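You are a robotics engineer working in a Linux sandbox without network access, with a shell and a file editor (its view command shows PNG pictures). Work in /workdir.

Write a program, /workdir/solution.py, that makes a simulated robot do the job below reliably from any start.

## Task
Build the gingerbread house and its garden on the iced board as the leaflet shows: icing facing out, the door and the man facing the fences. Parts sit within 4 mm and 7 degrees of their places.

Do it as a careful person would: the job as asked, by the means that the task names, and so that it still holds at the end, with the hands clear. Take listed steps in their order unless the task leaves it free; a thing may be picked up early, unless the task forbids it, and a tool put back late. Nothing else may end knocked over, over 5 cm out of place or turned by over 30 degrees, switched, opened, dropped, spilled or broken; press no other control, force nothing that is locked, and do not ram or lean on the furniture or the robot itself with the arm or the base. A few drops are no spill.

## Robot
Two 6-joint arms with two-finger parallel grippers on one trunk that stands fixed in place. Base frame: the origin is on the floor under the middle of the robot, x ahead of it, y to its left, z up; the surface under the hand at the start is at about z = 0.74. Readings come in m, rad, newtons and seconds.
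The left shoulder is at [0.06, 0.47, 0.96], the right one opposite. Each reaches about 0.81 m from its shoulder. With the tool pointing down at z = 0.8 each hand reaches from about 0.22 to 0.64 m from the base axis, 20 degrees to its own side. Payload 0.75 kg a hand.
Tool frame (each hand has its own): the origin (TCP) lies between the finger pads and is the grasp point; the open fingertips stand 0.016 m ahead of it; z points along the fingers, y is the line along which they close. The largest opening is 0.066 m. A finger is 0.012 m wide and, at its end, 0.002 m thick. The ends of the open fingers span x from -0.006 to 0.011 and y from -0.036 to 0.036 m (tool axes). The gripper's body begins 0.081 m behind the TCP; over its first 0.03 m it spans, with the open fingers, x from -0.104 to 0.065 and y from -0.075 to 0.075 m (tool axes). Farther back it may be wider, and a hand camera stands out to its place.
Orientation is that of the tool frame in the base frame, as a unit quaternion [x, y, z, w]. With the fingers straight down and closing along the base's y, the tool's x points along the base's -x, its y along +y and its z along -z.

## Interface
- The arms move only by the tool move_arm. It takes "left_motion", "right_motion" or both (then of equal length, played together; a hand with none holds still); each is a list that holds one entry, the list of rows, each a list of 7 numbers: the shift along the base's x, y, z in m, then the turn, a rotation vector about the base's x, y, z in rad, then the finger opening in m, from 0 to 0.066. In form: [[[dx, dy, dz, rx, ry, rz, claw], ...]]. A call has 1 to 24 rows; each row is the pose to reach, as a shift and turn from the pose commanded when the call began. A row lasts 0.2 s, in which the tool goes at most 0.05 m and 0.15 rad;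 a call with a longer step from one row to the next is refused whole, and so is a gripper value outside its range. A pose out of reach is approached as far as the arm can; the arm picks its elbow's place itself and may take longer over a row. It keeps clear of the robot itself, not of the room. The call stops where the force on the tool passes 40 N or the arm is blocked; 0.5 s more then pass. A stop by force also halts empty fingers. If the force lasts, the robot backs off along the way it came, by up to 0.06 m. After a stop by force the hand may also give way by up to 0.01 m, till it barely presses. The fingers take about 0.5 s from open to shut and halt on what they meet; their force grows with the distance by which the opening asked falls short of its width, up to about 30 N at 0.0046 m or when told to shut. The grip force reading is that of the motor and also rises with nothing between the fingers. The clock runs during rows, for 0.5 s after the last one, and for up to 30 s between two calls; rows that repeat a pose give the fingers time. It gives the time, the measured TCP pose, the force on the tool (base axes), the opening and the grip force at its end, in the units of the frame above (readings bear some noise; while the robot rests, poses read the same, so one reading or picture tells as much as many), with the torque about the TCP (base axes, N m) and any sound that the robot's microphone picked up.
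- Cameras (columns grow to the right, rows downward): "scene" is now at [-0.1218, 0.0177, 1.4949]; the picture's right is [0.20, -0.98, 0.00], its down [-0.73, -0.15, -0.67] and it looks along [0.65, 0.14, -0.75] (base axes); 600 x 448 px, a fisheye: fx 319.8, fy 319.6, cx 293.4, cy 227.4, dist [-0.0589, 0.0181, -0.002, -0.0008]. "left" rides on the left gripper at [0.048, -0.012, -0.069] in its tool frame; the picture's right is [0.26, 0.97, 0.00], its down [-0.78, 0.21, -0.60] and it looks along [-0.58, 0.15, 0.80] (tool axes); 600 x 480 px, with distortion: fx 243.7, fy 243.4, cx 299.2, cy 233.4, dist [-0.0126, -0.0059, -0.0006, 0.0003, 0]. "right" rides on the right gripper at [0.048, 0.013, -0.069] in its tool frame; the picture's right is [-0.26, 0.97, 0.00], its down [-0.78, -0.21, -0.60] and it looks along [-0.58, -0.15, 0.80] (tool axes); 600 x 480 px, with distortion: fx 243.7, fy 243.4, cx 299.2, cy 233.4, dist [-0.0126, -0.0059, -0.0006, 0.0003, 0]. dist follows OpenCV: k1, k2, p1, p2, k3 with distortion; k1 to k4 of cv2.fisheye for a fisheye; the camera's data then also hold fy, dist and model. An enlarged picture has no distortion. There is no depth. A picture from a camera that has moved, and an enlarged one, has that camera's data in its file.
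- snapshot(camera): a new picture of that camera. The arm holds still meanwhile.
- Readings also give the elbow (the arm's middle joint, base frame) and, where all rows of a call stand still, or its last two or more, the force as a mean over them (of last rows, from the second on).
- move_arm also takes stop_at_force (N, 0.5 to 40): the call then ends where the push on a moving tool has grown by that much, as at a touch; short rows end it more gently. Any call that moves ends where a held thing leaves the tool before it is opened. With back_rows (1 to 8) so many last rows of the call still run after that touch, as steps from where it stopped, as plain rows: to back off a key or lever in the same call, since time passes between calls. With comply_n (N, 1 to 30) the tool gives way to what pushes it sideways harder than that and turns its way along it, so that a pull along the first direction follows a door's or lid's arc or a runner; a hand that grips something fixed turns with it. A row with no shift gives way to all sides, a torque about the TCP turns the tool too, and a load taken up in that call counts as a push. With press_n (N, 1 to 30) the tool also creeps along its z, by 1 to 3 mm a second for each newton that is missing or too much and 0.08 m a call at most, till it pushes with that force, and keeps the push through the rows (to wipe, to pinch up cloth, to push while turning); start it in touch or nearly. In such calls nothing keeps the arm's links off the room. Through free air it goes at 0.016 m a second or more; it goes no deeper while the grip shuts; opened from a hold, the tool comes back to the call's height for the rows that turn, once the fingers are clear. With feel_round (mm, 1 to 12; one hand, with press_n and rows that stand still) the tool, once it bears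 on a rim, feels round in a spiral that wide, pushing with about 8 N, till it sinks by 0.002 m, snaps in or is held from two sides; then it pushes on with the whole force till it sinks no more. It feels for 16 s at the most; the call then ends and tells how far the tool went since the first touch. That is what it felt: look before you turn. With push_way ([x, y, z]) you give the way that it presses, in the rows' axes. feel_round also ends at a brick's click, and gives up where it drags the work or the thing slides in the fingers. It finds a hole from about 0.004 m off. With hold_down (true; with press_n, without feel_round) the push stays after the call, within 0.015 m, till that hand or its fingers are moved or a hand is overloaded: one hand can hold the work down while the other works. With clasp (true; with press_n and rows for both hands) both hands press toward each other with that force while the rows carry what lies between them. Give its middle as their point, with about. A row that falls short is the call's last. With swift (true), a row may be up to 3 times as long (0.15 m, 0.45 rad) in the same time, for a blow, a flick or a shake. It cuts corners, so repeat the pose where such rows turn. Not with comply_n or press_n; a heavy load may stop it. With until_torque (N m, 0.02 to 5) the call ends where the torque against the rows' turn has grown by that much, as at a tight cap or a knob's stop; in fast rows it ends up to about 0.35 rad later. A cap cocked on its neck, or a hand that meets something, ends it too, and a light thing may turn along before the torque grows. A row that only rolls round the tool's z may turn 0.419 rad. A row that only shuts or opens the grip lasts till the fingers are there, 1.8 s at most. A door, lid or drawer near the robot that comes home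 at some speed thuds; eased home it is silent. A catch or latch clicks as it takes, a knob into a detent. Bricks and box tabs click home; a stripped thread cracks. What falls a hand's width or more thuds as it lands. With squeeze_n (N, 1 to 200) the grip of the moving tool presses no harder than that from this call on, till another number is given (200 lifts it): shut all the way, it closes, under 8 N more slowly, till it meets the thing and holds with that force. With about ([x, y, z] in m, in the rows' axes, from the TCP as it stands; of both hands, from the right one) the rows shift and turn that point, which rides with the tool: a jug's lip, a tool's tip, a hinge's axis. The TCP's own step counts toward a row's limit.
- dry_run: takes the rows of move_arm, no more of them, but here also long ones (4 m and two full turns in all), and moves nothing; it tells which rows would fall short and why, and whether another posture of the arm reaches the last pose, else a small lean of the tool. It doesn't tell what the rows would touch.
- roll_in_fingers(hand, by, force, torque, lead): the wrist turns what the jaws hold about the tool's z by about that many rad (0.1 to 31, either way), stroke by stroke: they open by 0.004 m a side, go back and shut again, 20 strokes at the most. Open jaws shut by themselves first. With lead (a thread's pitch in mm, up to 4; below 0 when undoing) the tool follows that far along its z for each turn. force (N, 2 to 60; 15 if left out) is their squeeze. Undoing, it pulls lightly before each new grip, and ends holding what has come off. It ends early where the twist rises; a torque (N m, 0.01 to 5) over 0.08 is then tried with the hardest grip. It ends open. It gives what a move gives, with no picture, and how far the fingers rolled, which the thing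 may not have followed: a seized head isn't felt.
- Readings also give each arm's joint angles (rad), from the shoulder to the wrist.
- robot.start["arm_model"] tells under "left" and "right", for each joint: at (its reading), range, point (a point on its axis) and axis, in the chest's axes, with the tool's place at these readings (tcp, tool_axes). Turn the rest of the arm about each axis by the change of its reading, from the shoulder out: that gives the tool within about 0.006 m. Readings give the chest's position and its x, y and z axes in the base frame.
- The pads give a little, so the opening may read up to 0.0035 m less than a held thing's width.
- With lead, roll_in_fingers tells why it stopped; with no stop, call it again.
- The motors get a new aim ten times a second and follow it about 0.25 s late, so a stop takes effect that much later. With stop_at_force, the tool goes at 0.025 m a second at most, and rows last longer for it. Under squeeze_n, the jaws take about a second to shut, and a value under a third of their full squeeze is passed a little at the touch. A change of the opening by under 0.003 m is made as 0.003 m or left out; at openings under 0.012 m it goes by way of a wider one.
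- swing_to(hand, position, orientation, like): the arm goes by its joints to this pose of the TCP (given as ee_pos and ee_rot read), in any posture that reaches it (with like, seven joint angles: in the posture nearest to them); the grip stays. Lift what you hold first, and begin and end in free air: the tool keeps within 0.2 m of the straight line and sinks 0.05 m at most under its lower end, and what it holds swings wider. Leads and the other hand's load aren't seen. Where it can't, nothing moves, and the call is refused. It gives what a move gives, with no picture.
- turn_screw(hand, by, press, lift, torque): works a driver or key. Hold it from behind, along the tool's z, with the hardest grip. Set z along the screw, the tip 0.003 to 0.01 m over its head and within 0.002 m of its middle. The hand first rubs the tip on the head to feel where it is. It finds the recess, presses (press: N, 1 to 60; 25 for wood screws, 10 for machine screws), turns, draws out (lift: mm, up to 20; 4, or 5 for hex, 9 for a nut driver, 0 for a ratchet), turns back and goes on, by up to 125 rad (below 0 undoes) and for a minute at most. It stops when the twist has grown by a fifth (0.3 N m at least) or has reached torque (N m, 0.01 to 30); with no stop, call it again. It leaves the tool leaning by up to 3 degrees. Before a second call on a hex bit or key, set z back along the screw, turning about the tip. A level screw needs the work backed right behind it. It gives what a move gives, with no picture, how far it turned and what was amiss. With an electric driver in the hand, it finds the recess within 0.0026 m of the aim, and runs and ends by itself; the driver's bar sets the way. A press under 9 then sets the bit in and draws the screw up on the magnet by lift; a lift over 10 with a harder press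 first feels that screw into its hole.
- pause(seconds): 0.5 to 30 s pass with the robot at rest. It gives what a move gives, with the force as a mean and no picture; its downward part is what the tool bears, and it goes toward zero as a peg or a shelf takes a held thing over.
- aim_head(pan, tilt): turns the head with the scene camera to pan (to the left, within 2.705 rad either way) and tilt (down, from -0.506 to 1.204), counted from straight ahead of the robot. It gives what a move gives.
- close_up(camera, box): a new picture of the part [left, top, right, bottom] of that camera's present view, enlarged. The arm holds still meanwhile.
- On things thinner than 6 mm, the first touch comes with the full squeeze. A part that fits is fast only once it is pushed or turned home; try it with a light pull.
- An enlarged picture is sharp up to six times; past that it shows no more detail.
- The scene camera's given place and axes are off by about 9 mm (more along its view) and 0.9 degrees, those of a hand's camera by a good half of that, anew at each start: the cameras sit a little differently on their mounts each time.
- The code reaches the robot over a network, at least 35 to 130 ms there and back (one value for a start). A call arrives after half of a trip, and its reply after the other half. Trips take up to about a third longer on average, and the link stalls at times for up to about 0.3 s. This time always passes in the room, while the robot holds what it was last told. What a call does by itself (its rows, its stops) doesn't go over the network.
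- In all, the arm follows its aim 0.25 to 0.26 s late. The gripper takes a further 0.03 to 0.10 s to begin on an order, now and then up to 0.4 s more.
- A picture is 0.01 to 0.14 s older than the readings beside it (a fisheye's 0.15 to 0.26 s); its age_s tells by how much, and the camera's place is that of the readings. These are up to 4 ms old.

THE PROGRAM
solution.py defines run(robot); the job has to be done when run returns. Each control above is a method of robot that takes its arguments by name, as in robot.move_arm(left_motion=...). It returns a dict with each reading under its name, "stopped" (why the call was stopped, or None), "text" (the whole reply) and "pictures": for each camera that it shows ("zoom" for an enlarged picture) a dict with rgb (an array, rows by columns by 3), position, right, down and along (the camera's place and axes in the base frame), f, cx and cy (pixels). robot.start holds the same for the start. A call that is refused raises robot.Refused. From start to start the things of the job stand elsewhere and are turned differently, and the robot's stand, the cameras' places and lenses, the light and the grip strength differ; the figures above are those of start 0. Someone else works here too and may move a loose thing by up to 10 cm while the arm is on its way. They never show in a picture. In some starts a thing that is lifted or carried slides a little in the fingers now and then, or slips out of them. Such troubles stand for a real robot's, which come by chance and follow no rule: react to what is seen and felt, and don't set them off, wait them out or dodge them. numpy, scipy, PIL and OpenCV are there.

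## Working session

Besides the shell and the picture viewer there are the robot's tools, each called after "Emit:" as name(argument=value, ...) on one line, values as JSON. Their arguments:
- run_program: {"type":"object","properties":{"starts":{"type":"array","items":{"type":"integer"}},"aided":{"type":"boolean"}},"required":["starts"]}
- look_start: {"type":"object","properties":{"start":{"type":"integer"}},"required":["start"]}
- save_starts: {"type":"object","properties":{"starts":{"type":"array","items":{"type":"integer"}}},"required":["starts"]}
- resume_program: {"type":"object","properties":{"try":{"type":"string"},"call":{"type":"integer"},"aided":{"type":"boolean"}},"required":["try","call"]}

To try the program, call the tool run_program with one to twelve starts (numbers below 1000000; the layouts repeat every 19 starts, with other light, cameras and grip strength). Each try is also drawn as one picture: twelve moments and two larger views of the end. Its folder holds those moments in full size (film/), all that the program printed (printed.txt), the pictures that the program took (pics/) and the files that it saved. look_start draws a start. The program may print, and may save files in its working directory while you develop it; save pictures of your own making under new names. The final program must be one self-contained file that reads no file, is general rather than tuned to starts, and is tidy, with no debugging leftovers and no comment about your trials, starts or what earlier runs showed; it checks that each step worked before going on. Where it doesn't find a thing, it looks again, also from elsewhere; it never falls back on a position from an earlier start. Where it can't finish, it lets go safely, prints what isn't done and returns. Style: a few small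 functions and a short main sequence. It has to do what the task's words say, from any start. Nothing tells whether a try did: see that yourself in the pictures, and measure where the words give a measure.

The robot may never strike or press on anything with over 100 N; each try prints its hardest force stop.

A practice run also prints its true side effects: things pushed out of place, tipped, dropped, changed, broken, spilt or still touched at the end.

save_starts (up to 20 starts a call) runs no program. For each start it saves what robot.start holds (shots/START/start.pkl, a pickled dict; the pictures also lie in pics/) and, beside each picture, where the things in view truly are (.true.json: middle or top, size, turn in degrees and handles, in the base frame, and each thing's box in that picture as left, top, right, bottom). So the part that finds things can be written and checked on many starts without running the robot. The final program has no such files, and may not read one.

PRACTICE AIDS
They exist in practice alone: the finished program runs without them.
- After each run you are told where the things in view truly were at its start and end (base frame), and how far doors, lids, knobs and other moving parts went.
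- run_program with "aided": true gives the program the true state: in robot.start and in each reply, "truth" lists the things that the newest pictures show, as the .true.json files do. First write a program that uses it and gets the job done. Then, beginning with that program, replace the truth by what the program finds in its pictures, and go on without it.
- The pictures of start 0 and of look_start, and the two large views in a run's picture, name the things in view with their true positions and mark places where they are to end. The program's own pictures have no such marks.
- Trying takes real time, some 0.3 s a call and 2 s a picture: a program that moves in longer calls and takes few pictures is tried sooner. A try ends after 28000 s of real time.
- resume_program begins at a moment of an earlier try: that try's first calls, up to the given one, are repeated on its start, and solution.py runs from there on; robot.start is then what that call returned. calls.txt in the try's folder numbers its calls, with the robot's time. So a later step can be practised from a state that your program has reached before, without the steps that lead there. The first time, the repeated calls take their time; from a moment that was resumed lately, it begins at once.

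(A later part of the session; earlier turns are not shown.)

```bash
cd /workdir; cat src/c_eye.py src/d_arm.py
```

```text
# ---------------------------------------------------------------- matching solids to a picture

Match = namedtuple('Match', 'twist information share count size')


def tint(colours):
    """Hue and saturation in two numbers that hardly change with shade, and the brightness."""
    c = np.asarray(colours, np.float32) + np.float32(12)
    total = c[..., 0] + c[..., 1] + c[..., 2]
    return (c[..., 0] - c[..., 1]) / total, (c[..., 1] - c[..., 2]) / total, total


def alike(seen, colours):
    """How well colours match, from 0 to 1."""
    (a, b, light), (a0, b0, light0) = tint(seen), tint(colours)
    variance = np.maximum(0.06 ** 2, 0.27 ** 2 * (a0 ** 2 + b0 ** 2))
    return np.exp(-((a - a0) ** 2 + (b - b0) ** 2) / (2 * variance) - np.log(light / light0) ** 2 / (2 * 0.4 ** 2))


def tint_miss(seen, own, other):
    """How ill colours fit one side of an edge, where they may be mixed with some of the other side's."""
    (a, b, _), (a0, b0, _), (a1, b1, _) = tint(seen), tint(own[:, None]), tint((0.6 * own + 0.4 * other)[:, None])
    da, db = a1 - a0, b1 - b0
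    t = np.clip(((a - a0) * da + (b - b0) * db) / (da * da + db * db + 1e-6), -0.3, 1)
    return ((a - a0 - t * da) ** 2 + (b - b0 - t * db) ** 2) / (2 * 0.07 ** 2)


def without_stripes(colours):
    """Makes red count as white."""
    red = np.clip(colours @ np.float32([1, -3, 2]), 0, np.maximum(colours[..., 0] - colours[..., 1], 0))
    return colours + red[..., None] * np.float32([0, 1, 1])


def render(solids, eye, rays):
    """The depth and the shaded colour that solids (solid, pose) give along rays from the eye."""
    depth, colour = np.full(len(rays), 9.0), np.tile(np.array(WALL, float), (len(rays), 1))
    for solid, T in solids:
        d, normal, c = solid.cast(apply(inv(T), eye), rays @ T[:3, :3])
        hit = d < depth
        depth[hit], colour[hit] = d[hit], c[hit] * (0.65 + 0.7 * (normal[hit] @ T[2, :3]).clip(-0.2, 0.5))[:, None]
    return depth, colour


class View:
    """An undistorted picture. T is the camera's pose; solids (owner: solid, pose) is what is expected in it."""

    def __init__(self, picture, camera):
        self.camera, self.T, self.solids = camera, camera.T, {}
        self.f, self.c = picture['f'], np.array([picture['cx'], picture['cy']])
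        self.image = picture['rgb'].astype(np.float32)
        self.size = np.array(self.image.shape[1::-1])
        self.blurred, self.gain = {}, np.ones(3)

    def grid(self, step):
        return np.stack(np.meshgrid(*(np.arange(0.0, n, step) for n in self.size)), -1)

    def project(self, points):
        return points[..., :2] / np.maximum(points[..., 2:], 1e-3) * self.f + self.c

    def rays(self, pixels):
        return np.concatenate([(pixels - self.c) / self.f, np.ones((*pixels.shape[:-1], 1))], -1) @ self.T[:3, :3].T

    def ground(self, pixels, height=0.0):
        """The points at this height over the table that show at these pixels."""
        rays = self.rays(pixels)
        return self.T[:3, 3] + rays * (TABLE + height - self.T[2, 3]) / np.minimum(rays[..., 2:], -0.05)

    def read(self, pixels, blur):
        """The picture's colours at these pixels, free of the camera's colour cast."""
        if blur not in self.blurred:
            self.blurred[blur] = cv2.GaussianBlur(self.image, (0, 0), blur)
        found = cv2.remap(self.blurred[blur], pixels.astype(np.float32), None, cv2.INTER_LINEAR,
                          borderMode=cv2.BORDER_REPLICATE)
        return found / self.gain.astype(np.float32)

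    def expect(self, pixels):
        depth, colour = render(self.solids.values(), self.T[:3, 3], self.rays(pixels.reshape(-1, 2)))
        return depth.reshape(pixels.shape[:-1]), colour.reshape(*pixels.shape[:-1], 3)

    def balance(self):
        """Finds the camera's brightness and colour cast from the things that fill this and its earlier pictures."""
        pixels = self.grid(16)
        (depth, colour), seen = self.expect(pixels), self.read(pixels, 1.5) * self.gain
        ratio = np.log((seen + 1) / (colour + 1))[(depth < 9) & (colour.max(-1) > 70) & (seen.max(-1) > 55)]
        if len(ratio) > 50:
            self.camera.gains.append(np.exp(np.median(ratio - ratio[:, 1:2], 0) + np.median(ratio[:, 1])))
        self.gain = np.median(self.camera.gains[-9:], 0)


class Outline:
    """Marks on the edges that a thing shows at the pose T: their pixels and normals, the colours on both sides,
    and how they move with a twist of the thing."""

    def __init__(self, view, thing, T, most):
        self.view, self.kind = view, thing.kind
        solid = view.solids[thing][0]
        view.solids[thing] = solid, T
        local = inv(view.T) @ T
        ends = solid.lines(inv(local)[:3, 3])
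        a, b = (apply(local, solid.corners[ends[:, k]]) for k in (0, 1))
        length = norm(b - a) * view.f / np.maximum(np.minimum(a[:, 2], b[:, 2]), 0.05)
        total = np.cumsum(length)
        run = np.arange(1, total[-1], max(3.0, total[-1] / 6000))
        edge = np.searchsorted(total, run)
        points = b[edge] + ((total[edge] - run) / length[edge])[:, None] * (a - b)[edge]
        pixels = view.project(points)
        normals = unit(view.project(points + 1e-3 * (b - a)[edge]) - pixels)[:, ::-1] * (1, -1)
        keep = np.flatnonzero((points[:, 2] > 0.02) & np.all((pixels > 4) & (pixels < view.size - 5), 1))
        keep = keep[::len(keep) // (4 * most) + 1]
        keep = keep[view.expect(pixels[keep])[0] > points[keep, 2] - 0.4 * MM]
        sides = view.expect(pixels[keep, None] + np.array([[-1.2], [1.2]]) * normals[keep, None])[1]
        strong = np.flatnonzero(norm(sides[:, 1] - sides[:, 0]) > 35)
        strong = strong[np.linspace(0, len(strong) - 1, min(most, len(strong))).astype(int)]
        self.pixels, self.normals, self.sides = pixels[keep[strong]], normals[keep[strong]], sides[strong]
        self.points = apply(inv(local), points[keep[strong]])
        self.move(T)

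    def move(self, T):
        local = inv(self.view.T) @ T
        p = apply(local, self.points)
        self.pixels = self.view.project(p)
        flow = (local[:2, :3] - (p[:, :2] / p[:, 2:])[:, :, None] * local[2, :3]) * (self.view.f / p[:, 2])[:, None, None]
        self.flow = np.concatenate([flow, np.cross(self.points[:, None], flow)], 2)

    def likeness(self, pixels, blur):
        """For each mark (rows) at each of its trial pixels (columns): the step in colour, and its worth from 0 to 1."""
        seen = [self.view.read(pixels + s * (1.0 + blur) * self.normals[:, None], blur) for s in (-1, 1)]
        if self.kind is CANDY:
            seen = [without_stripes(colours) for colours in seen]
        wanted = (self.sides[:, 1] - self.sides[:, 0]).astype(np.float32)
        step = ((seen[1] - seen[0]) @ (wanted / norm(wanted)[:, None])[:, :, None])[..., 0]
        miss = sum(tint_miss(seen[k], self.sides[:, k], self.sides[:, 1 - k]) for k in (0, 1)) if self.kind else 0
        return step, np.clip(step / (0.45 * norm(wanted)[:, None]), 0, 1) * np.exp(-miss)

    def edges(self, reach):
        """Each mark's three likeliest edges along its normal: their offsets in pixels and their worth."""
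        t = np.arange(-reach - 1, reach + 2.0)
        step, worth = self.likeness(self.pixels[:, None] + t[:, None] * self.normals[:, None], 0.6)
        left, mid, right = step[:, :-2], step[:, 1:-1], step[:, 2:]
        worth = np.where((mid > left) & (mid >= right) & (mid > 9), worth[:, 1:-1], 0)
        offsets = t[1:-1] + np.clip(0.5 * (left - right) / np.minimum(left - 2 * mid + right, -1e-6), -0.5, 0.5)
        order = np.argsort(-worth, axis=1)[:, :3]
        return np.take_along_axis(offsets, order, 1), np.take_along_axis(worth, order, 1)


def rough_fit(outline, prior):
    """Slides an outline over the picture as far as the prior allows, coarse to fine; returns the best twist."""
    root = np.linalg.cholesky(prior)
    _, sizes, modes = np.linalg.svd((outline.flow @ root).reshape(-1, 6) / np.sqrt(len(outline.flow)), full_matrices=False)
    moves = (outline.flow @ root @ modes.T).astype(np.float32)

    def search(start, pair, reach, blur):
        steps = [np.arange(-(n := int(min(reach, 3.3 * s) / (1.3 * blur))), n + 1) * 1.3 * blur / s if k in pair else [0]
                 for k, s in enumerate(sizes + 1e-9)]
        trials = start + np.array(list(itertools.product(*steps)))
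        worth = outline.likeness(outline.pixels[:, None] + (moves @ trials.T).transpose(0, 2, 1), blur)[1].mean(0)
        return trials, worth * (1 - 0.012 * (trials ** 2).sum(1))

    coarse = int(np.clip(sizes[0] / 5, 1, 8))
    trials, worth = search(np.zeros(6), (0, 1), 30 * coarse, coarse)
    rivals = []
    while len(rivals) < 4 and (worth.max() > 0 or not rivals):
        best = trials[worth.argmax()] if rivals else np.zeros(6)
        worth[norm((trials - best) * sizes) < 3 * coarse] = 0
        for blur in sorted({coarse, (coarse + 1) // 2, (coarse + 3) // 4, 1}, reverse=True):
            for pair in (0, 1), (2, 3), (4, 5), (0, 1):
                near, value = search(best, pair, (6 if blur == coarse else 4) * blur, blur)
                best = near[value.argmax()]
        rivals.append((value.max(), tuple(best)))
    return root @ modes.T @ max(rivals)[1]


def fit(view, thing, T, prior):
    """Fits a thing to the picture, from the pose T on. The match holds the twist from there, the information
    about it, the share of the marks that were found, their number, and the outline's size in pixels."""
    outline, stiffness = Outline(view, thing, T, 160), inv(prior)
    x = rough_fit(outline, prior) if len(outline.points) >= 15 else np.zeros(6)
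    for reach, widths in (8, (4, 3, 2, 1.5)), (4, (1.5, 1, 0.8)), (3, (0.8, 0.7)):
        if reach > 3:
            outline = Outline(view, thing, T @ nudge(x), 450)
        if len(outline.points) < 15:
            return Match(x, np.zeros((6, 6)), 0.0, len(outline.points), 0.0)
        outline.move(T @ nudge(x))
        offsets, worth = outline.edges(reach)
        J, change = np.einsum('ij,ijk->ik', outline.normals, outline.flow), np.zeros(6)
        for width in np.repeat(widths, 2):
            miss = offsets - (J @ change)[:, None]
            weight = worth / (1 + (miss / width) ** 2) ** 2
            pick = np.arange(len(J)), weight.argmax(1)
            weighted = J.T * weight[pick] / max(1, width) ** 2
            information = weighted @ J
            change = np.linalg.solve(information + stiffness, weighted @ offsets[pick] - stiffness @ x)
        x = twist_of(nudge(x) @ nudge(change))
    found = (np.abs(miss[pick]) < 1.3) & (worth[pick] > 0.15)
    return Match(x, information, found.mean(), len(found), norm(outline.pixels.std(0)))


class Search:
    """Seeks a group of solids (solid, pose within the group) among the colours that nothing known explains."""

    def __init__(self, view, group, step):
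        self.view, self.group, self.step, pixels = view, group, step, view.grid(step)
        self.radius = max(solid.radius for solid, _ in group)
        self.palette = 0.9 * np.unique(np.vstack([solid.colours for solid, _ in group]), axis=0)
        self.depth, expected = view.expect(pixels)
        seen, leaflets = view.read(pixels, 0.4 * step), [item for item in view.solids.values() if item[0] is LEAFLET.look]
        printed = render(leaflets, view.T[:3, 3], view.rays(pixels).reshape(-1, 3))[0].reshape(self.depth.shape)
        usual = np.where(printed <= self.depth.clip(max=8), 1, alike(seen, expected))
        if any(solid is CANDY.look for solid, _ in group):
            seen = without_stripes(seen)
        self.gains = alike(seen[..., None, :], self.palette) - usual[..., None]

    def cells(self, points):
        """The rows and columns of the grid in which points show, and whether they do."""
        local = apply(inv(self.view.T), points)
        index = (self.view.project(local) / self.step).round().astype(int)
        inside = index.clip(0, np.array(self.depth.shape[::-1]) - 1)
        u, v = inside[..., 0], inside[..., 1]
        return v, u, (u == index[..., 0]) & (v == index[..., 1]) & (self.depth[v, u] > local[..., 2] - 25 * MM)

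    def explains(self, T, shifts, n):
        """How much the group explains at the pose T with each of these shifts: in all, and of what shows of it.
        It is sampled by n x n rays."""
        eye, middle = self.view.T[:3, 3], apply(T @ self.group[0][1], self.group[0][0].centre)
        across = np.linspace(-1.1, 1.1, n) * self.radius
        offsets = np.stack(np.meshgrid(across, across), -1).reshape(-1, 2) @ axes(middle - eye, self.view.T[:3, 1])[:, :2].T
        rays = middle - eye + offsets
        depth, colour = render([(solid, T @ local) for solid, local in self.group], eye, rays)
        v, u, shown = self.cells((eye + rays * depth[:, None])[depth < 9] + shifts[:, None])
        gain = (self.gains[v, u, alike(colour[depth < 9, None], self.palette).argmax(1)] * shown).sum(1)
        return gain, gain / (shown.sum(1) + 3)

    def spots(self, rests, table):
        """The likeliest spots for the group, of those on the table."""
        spots = table_spots(table, self.radius / 6)
        v, u, shown = self.cells(spots + self.group[0][0].centre[2].clip(0.008, 0.012) * Z)
        blur = 0.4 * self.radius * self.view.f / norm(spots.mean(0) - self.view.T[:3, 3]) / self.step
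        hints = [cv2.GaussianBlur(gain.clip(0.2), (0, 0), blur)[v, u] * shown for gain in self.gains.transpose(2, 0, 1)]
        spots = spots[np.unique([np.argsort(-hint)[:500] for hint in hints])]
        middle = spots.mean(0)
        gain = np.max([self.explains(pose(middle) @ S @ rest, spots - middle, 26)[0] for S in SPINS for rest in rests[:3]], 0)
        while gain.max() > 2:
            yield (spot := spots[gain.argmax()])
            gain[norm(spots - spot) < 0.8 * self.radius] = 0

    def poses(self, spot, rests):
        """The likeliest poses of the group near a spot."""
        def best(poses, reach, n):
            shifts = np.stack(np.meshgrid(*[np.linspace(-reach, reach, n) * self.radius] * 2, [0]), -1).reshape(-1, 3)
            found = [(T, *self.explains(T, shifts, 40)) for T in poses]
            return sorted(((gain[k] * lowness(self.group[0][0], T), share[k], pose(shifts[k]) @ T)
                           for T, gain, share in found for k in [gain.argmax()]), key=lambda item: -item[0])

        fine = []
        for *_, T in best([pose(spot) @ S @ rest for S in SPINS for rest in rests], 0.6, 13)[:5]:
            pivot = pose(apply(T, self.group[0][0].centre))
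            fine.append(best(pivot @ turn(2, np.arange(-9, 10, 3) * DEG) @ inv(pivot) @ T, 0.12, 9)[0])
        fine.sort(key=lambda item: -item[0])
        return [T for gain, share, T in fine[:3] if gain > 0.8 * fine[0][0] and share > 0.22]


def lowness(solid, T):
    """A weight that favours the lower of two poses that look the same."""
    return np.exp(-8 * (apply(T, solid.centre)[2] - TABLE))


def table_spots(table, spacing, margin=0.0):
    """A grid of spots on the table's top that lie `margin` inside its edge."""
    grid = [np.arange(table.low[0, k] + 0.3 * spacing, table.high[0, k], spacing) for k in (0, 1)]
    spots, sides = np.stack(np.meshgrid(*grid, [TABLE]), -1).reshape(-1, 3), table.planes[np.abs(table.planes[:, 2]) < 0.5]
    return spots[(spots @ sides[:, :3].T + sides[:, 3]).max(1) < -margin]


# ---------------------------------------------------------------- what the robot believes

class Belief:
    """A Kalman filter over the errors of all frames."""

    def __init__(self):
        self.frames, self.P = [], np.zeros((0, 0))

    def between(self, camera, thing):
        """How the errors twist a thing as the camera sees it, and that twist's covariance."""
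        H = adjoint(inv(thing.T)) @ (thing.jacobian() - camera.jacobian())
        return H, H @ self.P @ H.T

    def update(self, H, information, pull, final):
        gain = self.P @ H.T @ inv(np.eye(6) + information @ H @ self.P @ H.T)
        for frame in self.frames:
            frame.correct(gain[frame.index] @ pull)
        if final:
            self.P = self.P - gain @ information @ H @ self.P
            self.P = (self.P + self.P.T) / 2


class Frame:
    """A pose that is estimated in its parent's frame. doubt is the covariance of its error, a twist in its own
    axes; slack is that of what may happen to it unseen."""

    def __init__(self, belief, parent=None, local=HERE, doubt=0, kind=None):
        self.belief, self.kind, self.index = belief, kind, slice(len(belief.P), len(belief.P) + 6)
        belief.frames.append(self)
        belief.P = np.pad(belief.P, (0, 6))
        self.put(parent, local, doubt)
        self.known = kind is None

    def put(self, parent, local, doubt, slack=0):
        self.parent, self.local, self.slack, self.known = parent, local, slack, True
        self.belief.P[self.index] = self.belief.P[:, self.index] = 0
        self.belief.P[self.index, self.index] = doubt

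    @property
    def T(self):
        return self.parent.T @ self.local if self.parent else self.local

    def twists(self):
        return adjoint(self.T)

    def jacobian(self):
        J = self.parent.jacobian() if self.parent else np.zeros((6, len(self.belief.P)))
        J[:, self.index] = self.twists()
        return J

    def correct(self, change):
        self.local = self.local @ nudge(change)

    def fade(self, keep, doubt):
        """Forgets a part of the error that was found, which is new each time."""
        P = self.belief.P
        P[self.index] *= keep
        P[:, self.index] *= keep
        P[self.index, self.index] += (1 - keep ** 2) * doubt
        self.local = nudge(keep * twist_of(self.local))


# ---------------------------------------------------------------- the arms

AXES = 2, 1, 1, 2, 1, 2
LINKS = at(), at(), at(60, 0, 300), at(z=300), at(), at()
WRIST = at(z=199.7)
MASSES = ((0.79, 1, at(20, 0, 200)), (0.32, 2, at(z=105)), (0.41, 2, at(z=250)), (0.115, 4, at(z=47)), (0.75, 5, at(-12, 0, 100)))
LOWER, UPPER = np.array([-3, -1.7, 0.5, -2.6, 0.25, -2.95]), np.array([3, 1.2, 2.8, 2.6, 2.1, 2.95])
LEVERS = np.array([0.7, 0.7, 0.5, 0.25, 0.25, 0.15])  # about how far each joint moves the hand, a radian
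PLAY = np.array([0.13, 0.9, 0.5, 0.2, 0.26, 0.22]) * DEG  # how far friction lets each joint trail its aim
DROOP = np.array([0, 0.16, 0.09, 0.68, 0.31, 0.66]) * DEG  # how far each joint yields, a newton metre
WOBBLE = spread(0.4, 0.1)
WIDE, SQUEEZE = 66, 20


def camera_pose(picture):
    return pose(picture['position'], axes(picture['along'], picture['down']))


def strain(q):
    """How near joint angles are to their limits; infinite beyond them."""
    room = np.minimum(q - LOWER, UPPER - q)
    return np.where((room > 0).all(-1), 2 * (np.clip(1 - room / 0.5, 0, 1) ** 2).sum(-1), np.inf)


class Arm(Frame):
    """The tool's frame as the joint angles q give it; its errors are those of the joints' readings."""

    def __init__(self, robot, belief, name, side):
        base = Frame(belief, None, HERE, spread(3, (0.3, 0.3, 0.4), at(450, 0, 800)))
        super().__init__(belief, base, HERE, np.diag(np.array([1.5, 0.7, 0.7, 3, 2, 4]) * DEG) ** 2)
        self.robot, self.name, self.side, self.offsets = robot, name, side, np.zeros(6)
        self.shoulder, self.signs = at(60, 470 * side, 960), np.array([-side, 1, 1, -side, 1, -side])
        self.note(robot.start)
        self.hand = Frame(belief, self, HERE, WOBBLE)
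        self.camera = Frame(belief, self.hand, inv(self.local) @ camera_pose(robot.start['pictures'][name]), spread(4, 0.5))
        self.camera.name, self.camera.gains = name, [np.ones(3)]
        self.palm, self.lens = palm(side)
        self.aim, self.bias, self.claw, self.load = self.q - self.droop(self.q), np.zeros(6), min(self.gap, WIDE), None
        self.home = self.angles(pose((0.22, 0.62 * side, 1.08), axes(-Z, Y)))

    def chain(self, q):
        """The frames of the six joints and of the tool."""
        frames = [self.shoulder]
        for k in range(6):
            frames.append(frames[-1] @ LINKS[k] @ turn(AXES[k], self.signs[k] * q[..., k]))
        return frames[1:] + [frames[-1] @ WRIST]

    def angles(self, T):
        """The joint angles that put the tool at T; not numbers where it is out of reach."""
        x, y, z = np.moveaxis((inv(self.shoulder) @ T @ inv(WRIST))[..., :3, 3], -1, 0)
        upper, fore, kink = np.hypot(0.06, 0.3), 0.3, np.arctan2(0.06, 0.3)
        cosine = (x * x + y * y + z * z - upper ** 2 - fore ** 2) / (2 * upper * fore)
        bend, heading = np.arccos(np.where(np.abs(cosine) <= 1, cosine, np.nan)), np.arctan2(y, x)
        lean = np.arctan2(np.hypot(x, y), z) - np.arctan2(fore * np.sin(bend), upper + fore * np.cos(bend))
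        M = turn(1, -lean - bend) @ turn(2, -heading) @ T
        return self.signs * np.stack([heading, lean - kink, bend + kink, np.arctan2(M[..., 1, 2], M[..., 0, 2]),
                                      np.arccos(M[..., 2, 2].clip(-1, 1)), np.arctan2(M[..., 2, 1], -M[..., 2, 0])], -1)

    def solve(self, T):
        """The readings of the joints with which the hand is truly at T."""
        return self.angles(inv(self.parent.T) @ T @ inv(self.hand.local)) - self.offsets

    def true_chain(self, q):
        return [self.parent.T @ T for T in self.chain(q + self.offsets)]

    def pivots(self, frames):
        """A point on each joint's axis, and that axis."""
        return np.array([T[:3, 3] for T in frames[:6]]), np.array([s * T[:3, k] for T, k, s in zip(frames, AXES, self.signs)])

    def twists(self):
        points, ways = self.pivots(self.true_chain(self.q))
        return np.vstack([np.cross(points, ways).T, ways.T])

    def correct(self, change):
        self.offsets = self.offsets + change
        self.local = self.chain(self.q + self.offsets)[-1]

    def droop(self, q):
        """How far the arm's weight turns each joint."""
        frames = self.chain(q)
        points, ways = self.pivots(frames)
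        return DROOP * sum((np.cross((frames[k] @ centre)[:3, 3] - points, -9.81 * mass * Z) * ways).sum(1) * (np.arange(6) <= k)
                           for mass, k, centre in MASSES)

    def bodies(self, q, gap):
        """The arm's solids with their poses at these joint angles; the fingers come first."""
        frames = self.true_chain(q)
        hand = frames[6] @ self.hand.local
        return [(fingers(round(gap)), hand), (self.lens, hand), (self.palm, hand), (FOREARM, frames[2]), (UPPER_ARM, frames[1])]

    def note(self, reply):
        read = pose(reply[self.name + '_ee_pos'], Rotation.from_quat(reply[self.name + '_ee_rot']).as_matrix())
        joints = np.delete(reply[self.name + '_joint angles'], 2)
        q = self.angles(read)
        self.q, self.gap = q if np.abs(q - joints).max() < 0.05 else joints, reply[self.name + '_finger_gap'] / MM
        self.correct(0)

    def play(self, aims, learn=False, **options):
        """Sends rows that aim at these joint angles. bias is by how much the joints miss what the model of their
        play and droop foretells; it is learnt from where they stop."""
        before, start, tool = self.q, self.chain(self.aim - self.bias)[-1], self.chain(aims - self.bias)[-1]
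        rows = [[*map(float, step_between(start, T)), float(self.claw * MM)] for T in tool]
        reply = self.robot.move_arm(**{self.name + '_motion': [rows]}, **options)
        self.note(reply)
        free, moved = self.q - self.droop(self.q), self.q - before
        trailing = learn & (np.abs(moved) > 0.06 * DEG) & (moved * (aims[-1] - free) > 0)
        self.aim = np.where(trailing, free + PLAY * np.sign(moved), np.clip(aims[-1], free - PLAY, free + PLAY))
        self.bias = np.clip(self.bias + self.aim - aims[-1], -2 * DEG, 2 * DEG)
        self.hand.fade(np.exp(-np.abs(moved) @ LEVERS / 0.15), WOBBLE)
        if reply['stopped']:
            self.aim, self.bias = free, np.zeros(6)
            raise Trouble(f'the {self.name} arm stopped: {reply["stopped"]}')

    def drive(self, path, slow):
        """Goes through these joint angles, one a row, aiming past them by what friction and weight take away.
        The first rows only take up the joints' play."""
        def past(q, step, aim):
            return np.where(np.abs(step) > 0.01 * DEG, q - self.droop(q) + PLAY * np.sign(step), aim)

        aims = [past(self.q, path[0] - self.q, self.aim)] * (1 + slow)
        for last, q in itertools.pairwise([self.q, *path]):
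            aims.append(past(q, q - last, aims[-1]))
        for chunk in np.array_split(aims, (len(aims) + 23) // 24):
            self.play(chunk, slow)

    def sweep(self, goal):
        """Moves by the joints, slowing down toward the end."""
        path = np.linspace(self.q, goal, 200)
        tool = self.chain(path)[-1]
        rows = np.cumsum([max(norm(s[:3]) / 0.034, norm(s[3:]) / 0.11) for s in map(step_between, tool, tool[1:])])
        n = int(rows[-1] + 0.8) + 1
        shares = np.cumsum([*[1] * (n - 1), 0.3])
        self.drive(path[1:][np.searchsorted(rows, shares / shares[-1] * rows[-1]).clip(max=198)], False)

    def glide(self, T, pace):
        """Moves the hand in a straight line, by `pace` mm a row."""
        start = self.hand.T
        step = step_between(start, T)
        n = int(max(norm(step[:3]), 0.2 * norm(step[3:])) / (pace * MM)) + 1
        path = self.solve(np.array([blend(start, T, k / n) for k in range(1, n + 1)]))
        if not np.abs(np.diff([self.q, *path], axis=0)).max() < 0.5 or path[:, 2].min() < 0.4:
            raise Trouble(f'the {self.name} arm can\'t reach')
        self.drive(path, True)

    def miss(self, T):
        """How far the hand is from the pose T, in mm at 8 cm from the grasp point."""
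        step = step_between(self.hand.T, T)
        return np.hypot(norm(step[:3]), 0.08 * norm(step[3:])) / MM

    def settle(self, T, within, pace=5):
        """Glides to T and corrects till it is there; tells whether nothing held it back."""
        before = np.inf
        for _ in range(4):
            if self.miss(T) > within:
                self.glide(T, pace)
            if self.miss(T) > max(1.8, within, 0.7 * before):
                return False
            before = self.miss(T)
        return True

    def grip(self, gap):
        self.claw = gap
        self.play(self.aim[None], squeeze_n=SQUEEZE)
```

```bash
cd /workdir; cat src/e_world.py src/f_plan.py
```

```text
# ---------------------------------------------------------------- looking and finding

GROUND = Solid([(box(100, 1300, -1100, 1100, 700, TABLE / MM), CLOTH)])
WINDOW_SIZE = spread(5, 6)  # how far off a pose may be that was found by its colours


class World:
    def __init__(self, robot):
        self.robot, self.belief, self.table = robot, Belief(), GROUND
        self.arms = Arm(robot, self.belief, 'left', 1), Arm(robot, self.belief, 'right', -1)
        self.scene = Frame(self.belief)
        self.scene.name, self.scene.gains, self.lenses = 'scene', [np.ones(3)], robot.start['pictures']
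        self.things = []
        self.board, self.leaflet = self.add(BOARD), self.add(LEAFLET)
        self.stands = [self.add(kind) for kind in STANDS]
        for stand in self.stands:
            for kind, local in STANDS[stand.kind]:
                lay(self.add(kind), stand, local, 0.7)
        self.loose = [self.add(kind) for kind in LOOSE]

    def add(self, kind):
        self.things.append(Frame(self.belief, kind=kind))
        return self.things[-1]

    def present(self):
        """The things whose places are known."""
        return [thing for thing in self.things if thing.known and (thing.parent is None or thing.parent.known)]

    def carried_by(self, thing):
        return [other for other in self.things if other.parent is thing and other.known]

    def holder(self, part):
        return next((arm for arm in self.arms if arm.load is part), None)

    def other(self, arm):
        return self.arms[arm is self.arms[0]]

    def obstacles(self, *but, arms=()):
        things = [(thing.kind.core, thing.T) for thing in self.present() if thing not in but]
        return [(GROUND, HERE), (TRUNK, HERE), *things, *(body for arm in arms for body in arm.bodies(arm.q, arm.gap))]

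    def stage(self, view):
        """Tells a view where its camera and all things are believed to be."""
        view.T, view.solids = view.camera.T, {thing: (thing.kind.look, thing.T) for thing in self.present()}
        view.solids.update(table=(self.table, HERE), trunk=(TRUNK, HERE))
        for arm in self.arms:
            bodies = arm.bodies(arm.q, arm.gap)
            view.solids[arm.hand] = bodies[0]
            if view.camera is not arm.camera:
                view.solids.update({(arm, k): body for k, body in enumerate(bodies[1:])})

    def picture(self, camera, points, margin=0.0):
        """A view that is enlarged on these points and `margin` metres around them."""
        lens = self.lenses[camera.name]
        size, p = np.array(lens['rgb'].shape[1::-1]), apply(inv(camera.T), points)
        angle = np.arctan2(norm(p[:, :2]), p[:, 2]).clip(max=1.25)
        radius = angle * (1 + lens['dist'][0] * angle ** 2) if lens.get('model') == 'fisheye' else np.tan(angle)
        pixels = unit(p[:, :2]) * radius[:, None] * lens['f'] + (lens['cx'], lens['cy'])
        rim = 6 + margin * lens['f'] / norm(p).mean()
        low, high = (pixels.min(0) - rim).clip(0, size), (pixels.max(0) + rim).clip(0, size)
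        half = np.maximum((high - low) / 2, max(45, (high - low).max() / 4))
        middle = ((low + high) / 2).clip(half, size - half)
        reply = self.robot.close_up(camera=camera.name, box=[int(v) for v in (*(middle - half), *(middle + half))])
        view = View(reply['pictures']['zoom'], camera)
        self.stage(view)
        view.balance()
        return view


def corners(*things):
    return np.vstack([apply(thing.T, thing.kind.core.corners) for thing in things])


def upright(thing, T):
    """The frame at the middle of a thing at T that has the base's axes, as seen from the thing."""
    return pose(thing.kind.core.corners.mean(0), T[:3, :3].T)


def lay(part, support, local, doubt):
    """Notes that a part now rests on a support, or on the table."""
    middle = upright(part, support.T @ local if support else local)
    part.put(support, local, spread(doubt, 1.5 * doubt, middle), spread((2.5, 2.5, 2), 3, middle))


def evidence(doubt, information, pull):
    """How well a prior of this covariance explains a measurement, as a logarithm."""
    mix = np.eye(6) + information @ doubt
    return (pull @ doubt @ np.linalg.solve(mix, pull) - np.linalg.slogdet(mix)[1]) / 2


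def search_room(world, view, thing, window):
    """The covariance of the twist over which a thing is sought in a view."""
    prior = world.belief.between(view.camera, thing)[1] + thing.slack + spread(0.3, 0.2)
    return prior if window is None else inv(inv(prior) + inv(window))


def measure(world, view, thing, window=None):
    """Matches a thing to a view and learns from it. Tells whether it is there, or None if it can't show."""
    for last in False, True:
        world.stage(view)
        prior = search_room(world, view, thing, window)
        match = fit(view, thing, thing.T, prior)
        if match.count < 30 or match.share < 0.5:
            return None if match.count < 30 else False
        centre = view.solids[thing][0].centre
        sight = apply(inv(thing.T), view.T[:3, 3]) - centre
        bias = spread((0.12, 0.12, 0.12 + 0.25 * norm(sight) / match.size / MM), 0.12, pose(centre, axes(sight, (0.3, 0.9, 0.1))))
        if thing.kind and thing.kind.round:
            bias += spread(0, (0, 0, 1000))
        trust = min(1, 70 / match.count)
        soften = trust * inv(np.eye(6) + trust * match.information @ bias)
        information, pull = soften @ match.information, soften @ (match.information + inv(prior)) @ match.twist
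        H, doubt = world.belief.between(view.camera, thing)
        if evidence(doubt + thing.slack, information, pull) > evidence(doubt, information, pull) + 2:
            world.belief.P[thing.index, thing.index] += thing.slack
        last = last or (norm(apply(nudge(match.twist), centre) - centre) < 3 * MM and norm(match.twist[3:]) < 2 * DEG)
        world.belief.update(H, information, pull, last)
        if last:
            return True


def look(world, camera, thing, *more, around=()):
    """Takes a picture of a thing, measures the other things and then it, and tells whether it is there."""
    doubt = world.belief.between(camera, thing)[1]
    margin = 12 * MM + 2 * np.sqrt(np.trace(doubt[:3, :3]))
    view = world.picture(camera, np.vstack([corners(thing), *around]), margin)
    for other in more:
        measure(world, view, other)
    return measure(world, view, thing)


def try_poses(world, view, thing, poses):
    """Puts a thing at the one of these poses that matches the view best; tells whether it is there."""
    def put(T):
        doubt = ((80, 80, 0.3), (0.1, 0.1, 20)) if thing.kind.steady else ((80, 80, 2), (8, 8, 20))
        thing.put(None, T, spread(*doubt, upright(thing, T)), spread((3, 3, 0), (0, 0, 3), upright(thing, T)))
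        world.stage(view)

    def share(T):
        put(T)
        return fit(view, thing, T, search_room(world, view, thing, WINDOW_SIZE)).share * lowness(thing.kind.core, T)

    if poses:
        put(max(poses, key=share) if len(poses) > 1 else poses[0])
        thing.known = bool(measure(world, view, thing, WINDOW_SIZE))
    return thing.known


def seek(world, wide, thing, tries=3):
    """Seeks a lost thing, with what it carries, in a wide view and in close-ups of the likeliest spots."""
    members = [thing, *world.carried_by(thing)]
    group = [(member.kind.look, HERE if member is thing else member.local) for member in members]
    thing.known = False
    world.stage(wide)
    search = Search(wide, group, 2)
    for spot in itertools.islice(search.spots(thing.kind.rests, world.table), tries):
        view = world.picture(wide.camera, spot[None], 1.5 * search.radius)
        if try_poses(world, view, thing, Search(view, group, 3).poses(spot, thing.kind.rests)):
            return True
    return False


def overview(world):
    """A view of the whole table from the head; the table's outline is taken from it."""
    view = world.picture(world.scene, np.array([(0.22, y, TABLE) for y in (-0.72, 0, 0.72)] + [(0.85, 0, 1.1)]))
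    pixels = view.grid(2)
    ground, seen = view.ground(pixels), view.read(pixels, 1.5) * view.gain
    middle = seen[(np.abs(ground[..., :2] - (0.55, 0)) < (0.25, 0.55)).all(-1)]
    blueness = np.log((middle[:, 2] + 20) / (middle[:, 0] + 20))
    view.gain = np.median(middle[blueness > np.quantile(blueness, 0.6)], 0) / CLOTH
    world.scene.gains = [view.gain] * 9
    cloth = (alike(seen / view.gain, CLOTH) > 0.6) & (tint(seen / view.gain)[2] > 250)
    _, labels, sizes, _ = cv2.connectedComponentsWithStats(cv2.erode(cloth.astype(np.uint8), np.ones((3, 3))))
    top = ground[np.isin(labels, np.flatnonzero(sizes[:, 4] > 0.1 * sizes[1:, 4].max())[1:]), :2] / MM
    outline = cv2.approxPolyDP(cv2.convexHull(top.astype(np.float32)), 8, True)[:, 0]
    world.table = Solid([([(x, y, TABLE / MM - z) for x, y in outline for z in (0, 25)], CLOTH)])
    return view


# ---------------------------------------------------------------- planning

BACK = at(z=-60)  # from a grip to where the open hand hovers before it
HAND_OVER, STOP_OVER = 5, 4  # what these cost, in the measure of strain
Grips = namedtuple('Grips', 'poses pinches gaps costs swaps')


def opening(pinch):
    return min(WIDE, round(pinch.width) + 9)


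def pads(pinch):
    """Where a pinch's point lies in the tool's frame."""
    return at(finger_middle(TIP - pinch.depth), 0, TIP - pinch.depth)


@functools.cache
def grips_of(kind):
    """The hand's poses on a part, with their pinches, openings and costs, and the cost of a hand-over between any two."""
    poses, pinches, gaps = [], [], []
    for pinch in kind.pinches:
        gap = opening(pinch)
        frames = [pose(np.array(pinch.point) * MM, axes(np.cross(pinch.axis, Y if pinch.axis[1] ** 2 < 0.4 else X), s * pinch.axis))
                  for s in (1, -1)]
        hands = np.vstack([T @ turn(1, np.arange(0, 360, 15) * DEG) @ inv(pads(pinch)) for T in frames])
        free = np.ones(len(hands), bool)
        for back, need in (0, 1), (15, 1), (35, 1), (60, 10):
            free &= clearance(fingers(gap), hands @ at(z=-back), [(kind.core, HERE)], 11 * MM) > need * MM
        free &= clearance(palm(1)[0], hands, [(kind.core, HERE)], 9 * MM) > 8 * MM
        poses.append(hands[free])
        pinches += [pinch] * free.sum()
        gaps += [gap] * free.sum()
    poses = np.vstack(poses)
    swaps = np.min([swap_costs(S @ poses, poses) for S in kind.turns[::len(kind.turns) // 5 + 1]], 0)
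    return Grips(poses, pinches, np.array(gaps), np.array([pinch.cost for pinch in pinches]), swaps)


def swap_costs(given, taken):
    """The cost of a hand-over between any two of these poses of the hands, judged by a few balls along each hand."""
    balls = np.array([(3, 10, 7), (2, -6, 12), (0, -30, 20), (0, -58, 26), (0, -110, 60), (50, -88, 22), (-85, -118, 42)]) * MM
    a, b = (apply(poses, np.insert(balls[:, :2], 1, 0, axis=1)) for poses in (given, taken))
    room = functools.reduce(np.minimum, (cdist(a[:, i], b[:, j]) - balls[i, 2] - balls[j, 2]
                                         for i, j in itertools.product(range(len(balls)), repeat=2)))
    return np.where(room > 5 * MM, HAND_OVER + 2 * np.clip(1 - room / (20 * MM), 0, 1), np.inf)


def room_of(arm, q, gap, obstacles, within, load=None):
    """How near the arm comes to the obstacles at each of these joint angles; its bulky parts need 6 mm more."""
    (claws, hands), *bulk = arm.bodies(q, gap)
    room = clearance(claws, hands, obstacles, within)
    if load:
        room = clearance(load.kind.core, hands @ load.local, obstacles, within, room)
    for solid, poses in bulk[:3]:
        room = clearance(solid, poses, obstacles, within + 6 * MM, room + 6 * MM) - 6 * MM
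    return room


def stance_costs(arm, hands, gaps, way, obstacles):
    """The cost of gripping or letting go at each of these poses, with the hover behind it and the part's way from it."""
    stops = [hands, hands @ BACK, pose(way[-1]) @ hands, hands @ at(z=-25), *(pose(shift) @ hands for shift in way[:-1])]
    q = arm.solve(np.array(stops))
    costs = np.where(np.abs(q - q[0]).max((0, 2)) < 1.2, strain(q).max(0), np.inf)
    for gap in np.unique(gaps):
        worst = np.full(len(hands), np.inf)
        for k, need in enumerate([1, 6, 4] + [1] * (len(stops) - 3)):
            live = np.flatnonzero((gaps == gap) & np.isfinite(costs) & (worst > 0))
            worst[live] = np.minimum(worst[live], room_of(arm, q[k, live], gap, obstacles, (need + 7) * MM) / MM - need)
        costs += np.where(worst > 0, 3 * np.clip(1 - worst / 7, 0, 1) ** 2, np.inf)
    return costs


def grip_costs(world, part, T, way, arm, poses, gaps):
    """For each grip (columns) and each of the part's turns (rows): the cost of an arm's using it on the part at T."""
    hands = T @ part.kind.turns[:, None] @ poses
    costs = stance_costs(arm, hands.reshape(-1, 4, 4), np.tile(gaps, len(hands)), way, world.obstacles(part))
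    return costs.reshape(hands.shape[:2])


def seat_of(world, place):
    """The pose in which a part is held at a place and the shifts of its way, in the base's frame."""
    return world.board.T @ place.local @ place.lean, place.way * MM @ world.board.T[:3, :3].T


def free_places(world, part):
    """Places where a part can be put down for a while: the board's front yard for a roof, and spots on the table."""
    yard = clearance(ROOF.core, (world.board.T @ YARD.local)[None], world.obstacles(part, world.board), 0.01)
    yield [YARD] if part.kind is ROOF and yard > 4 * MM else []
    reach = part.kind.core.radius
    spots = np.array([pose(spot) for spot in table_spots(world.table, 0.03, 0.7 * reach + 0.01)])
    disc = Solid([(lathe(0, 0, [(reach / MM, 2), (reach / MM, 30)], 12), CLOTH)])
    spots = spots[clearance(disc, spots, world.obstacles(part)[1:], 0.02) > 10 * MM]
    ease = [np.abs(norm(spots[:, :2, 3] - arm.shoulder[:2, 3]) - 0.42) for arm in world.arms]
    best = {cost.argmin() for cost in (*ease, np.maximum(*ease))} if len(spots) else ()
    yield [Place(part.kind, inv(world.board.T) @ spots[k] @ S @ part.kind.rests[0], YARD.way) for k in best for S in SPINS[:12:3]]


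def costs_to_go(world, part, goals, stops):
    """For each arm and grip: what it costs to get the part from there to one of the goals. Also the stops, each
    with the cost of going on from it."""
    def stances(place):
        return np.array([grip_costs(world, part, *seat_of(world, place), arm, grips.poses, grips.gaps).min(0) for arm in world.arms])

    grips = grips_of(part.kind)
    final, between = np.min([stances(goal) + goal.cost for goal in goals], 0), [stances(stop) for stop in stops]
    value = final + grips.costs
    for _ in range(2):
        stops = [stop._replace(cost=STOP_OVER + (costs + value).min()) for stop, costs in zip(stops, between)]
        handed = (grips.swaps + value[::-1, None]).min(2)
        value = grips.costs + np.min([final, handed, *(costs + stop.cost for costs, stop in zip(between, stops))], 0)
    return value, stops


def meeting(world, part, giver, grip):
    """The giver's joint angles for handing the part to the other arm in this grip, or None."""
    taker, grips = world.other(giver), grips_of(part.kind)
    given, best = inv(part.local), (np.inf, None)
    obstacles = world.obstacles(part)
    for S in part.kind.turns[::len(part.kind.turns) // 12 + 1]:
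        taken = S @ grips.poses[grip]
        hands = np.array([part.local @ taken @ at(z=-back) for back in (0, 20, 40, 60)])
        own = [(solid, HERE) for solid in (fingers(opening(giver.pinch)), giver.lens, giver.palm)]
        if min(clearance(solid, hands, own, 0.01).min() for solid in (fingers(grips.gaps[grip]), taker.lens, taker.palm)) < 3 * MM:
            continue
        across = given[:3, 2] - taken[:3, 2]
        frame = pose(part.kind.core.centre, axes(across, given[:3, 2] + taken[:3, 2] + 0.1 * given[:3, 0]))
        poses = np.array([pose((x, y, z), axes(-giver.side * Y + tilt * X, X)) @ R @ inv(frame) for R in SPINS[::2]
                          for x in (0.33, 0.41) for y in (-0.06, 0, 0.06) for z in (0.93, 0.98, 1.04) for tilt in (0, 0.4, -0.4)])
        q = [arm.solve(poses @ T) for arm, T in ((giver, given), (giver, given @ BACK), (taker, taken), (taker, taken @ BACK))]
        costs = sum(map(strain, q)) + 12 * (poses @ frame)[:, 2, 3] + 0.3 * np.abs(q[0] - giver.q) @ LEVERS
        costs[~(np.maximum(np.abs(q[0] - q[1]), np.abs(q[2] - q[3])).max(1) < 1)] = np.inf
        for k in np.argsort(costs)[:60]:
            if costs[k] < best[0] and all(room_of(arm, angles[k, None], 30, obstacles, 0.03, part if angles is q[0] else None) > 0.025
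                                          for arm, angles in zip((giver, giver, taker, taker), q)):
                best = costs[k], (q[0][k], taken)
    return best[1]


def route(world, arm, goal):
    """Joint angles by which an arm gets to the goal. It keeps the clearer of all things, the farther it is from both ends."""
    obstacles, ends = world.obstacles(arm.load, arms=[world.other(arm)]), np.array([arm.q, goal])
    gap = arm.gap if arm.load else max(arm.gap, arm.claw)
    spare = room_of(arm, ends, gap, obstacles, 0.03, arm.load)

    def free(q):
        need = (np.minimum(0.7 * spare, spare - MM) + 0.1 * np.abs(q[:, None] - ends) @ LEVERS).min(1).clip(max=0.022)
        return room_of(arm, q, gap, obstacles, 0.025, arm.load) >= need

    chance, hands = np.random.default_rng(0), arm.true_chain(ends)[-1]
    nodes = [arm.home, *arm.solve(hands @ BACK), *arm.solve(at(z=60) @ hands), *arm.solve(at(z=120) @ hands)]
    nodes += [end + (0, -up, out * up, 0, 0, 0) for end in (*ends, ends.mean(0)) for up in (0.1, 0.2, 0.35, 0.6) for out in (0, 0.7)]
    for count in 0, 15, 100:
        nodes += [chance.normal(end, (0.3, 0.3, 0.3, 0.3, 0.3, 0.2)) - (0, 0.2, 0, 0, 0, 0) for end in (*ends, ends.mean(0)) for _ in range(count)]
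        q = np.array([node for node in nodes if np.isfinite(strain(node))])
        q = np.vstack([ends, q[free(q)]])
        lengths, passed = np.abs(q[:, None] - q) @ LEVERS + 0.1, set()
        for _ in range(150):
            before, path = dijkstra(lengths, indices=1, return_predecessors=True)[1], [0]
            while path[-1] >= 0:
                path.append(before[path[-1]])
            if len(path) == 2:
                break
            for a, b in itertools.pairwise(path[:-1]):
                if (a, b) not in passed and not free(np.linspace(q[a], q[b], int(lengths[a, b] / 0.02))).all():
                    lengths[a, b] = lengths[b, a] = np.inf
                    break
                passed.add((a, b))
            else:
                return q[path[1:-1]]
    raise Trouble(f'no way for the {arm.name} arm')


def travel(world, arm, goal):
    if np.abs(goal - arm.q) @ LEVERS > 0.004:
        for q in route(world, arm, goal):
            arm.sweep(q)


def park(world, *arms):
    for arm in arms:
        if np.abs(arm.q - arm.home).max() > 0.1:
            travel(world, arm, arm.home)


def viewpoints(world, arm, target, distance, room):
    """Joint angles from which an arm's camera sees a point past the fingertips, the easiest first."""
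    sights = [turn(2, heading) @ turn(1, (90 + slope) * DEG) @ S for heading in np.arange(0, 360, 30) * DEG
              for slope in (45, 62, 80) for S in SPINS[::4]]
    q = arm.solve(pose(target) @ np.array(sights) @ at(z=-distance / MM) @ turn(0, -18 * DEG) @ inv(arm.camera.local))
    q = q[strain(q) < 1.5]
    q = q[room_of(arm, q, WIDE, world.obstacles(arm.load), room + MM, arm.load) > room]
    return q[np.argsort(strain(q) + 0.3 * np.abs(q - arm.q) @ LEVERS)]
```

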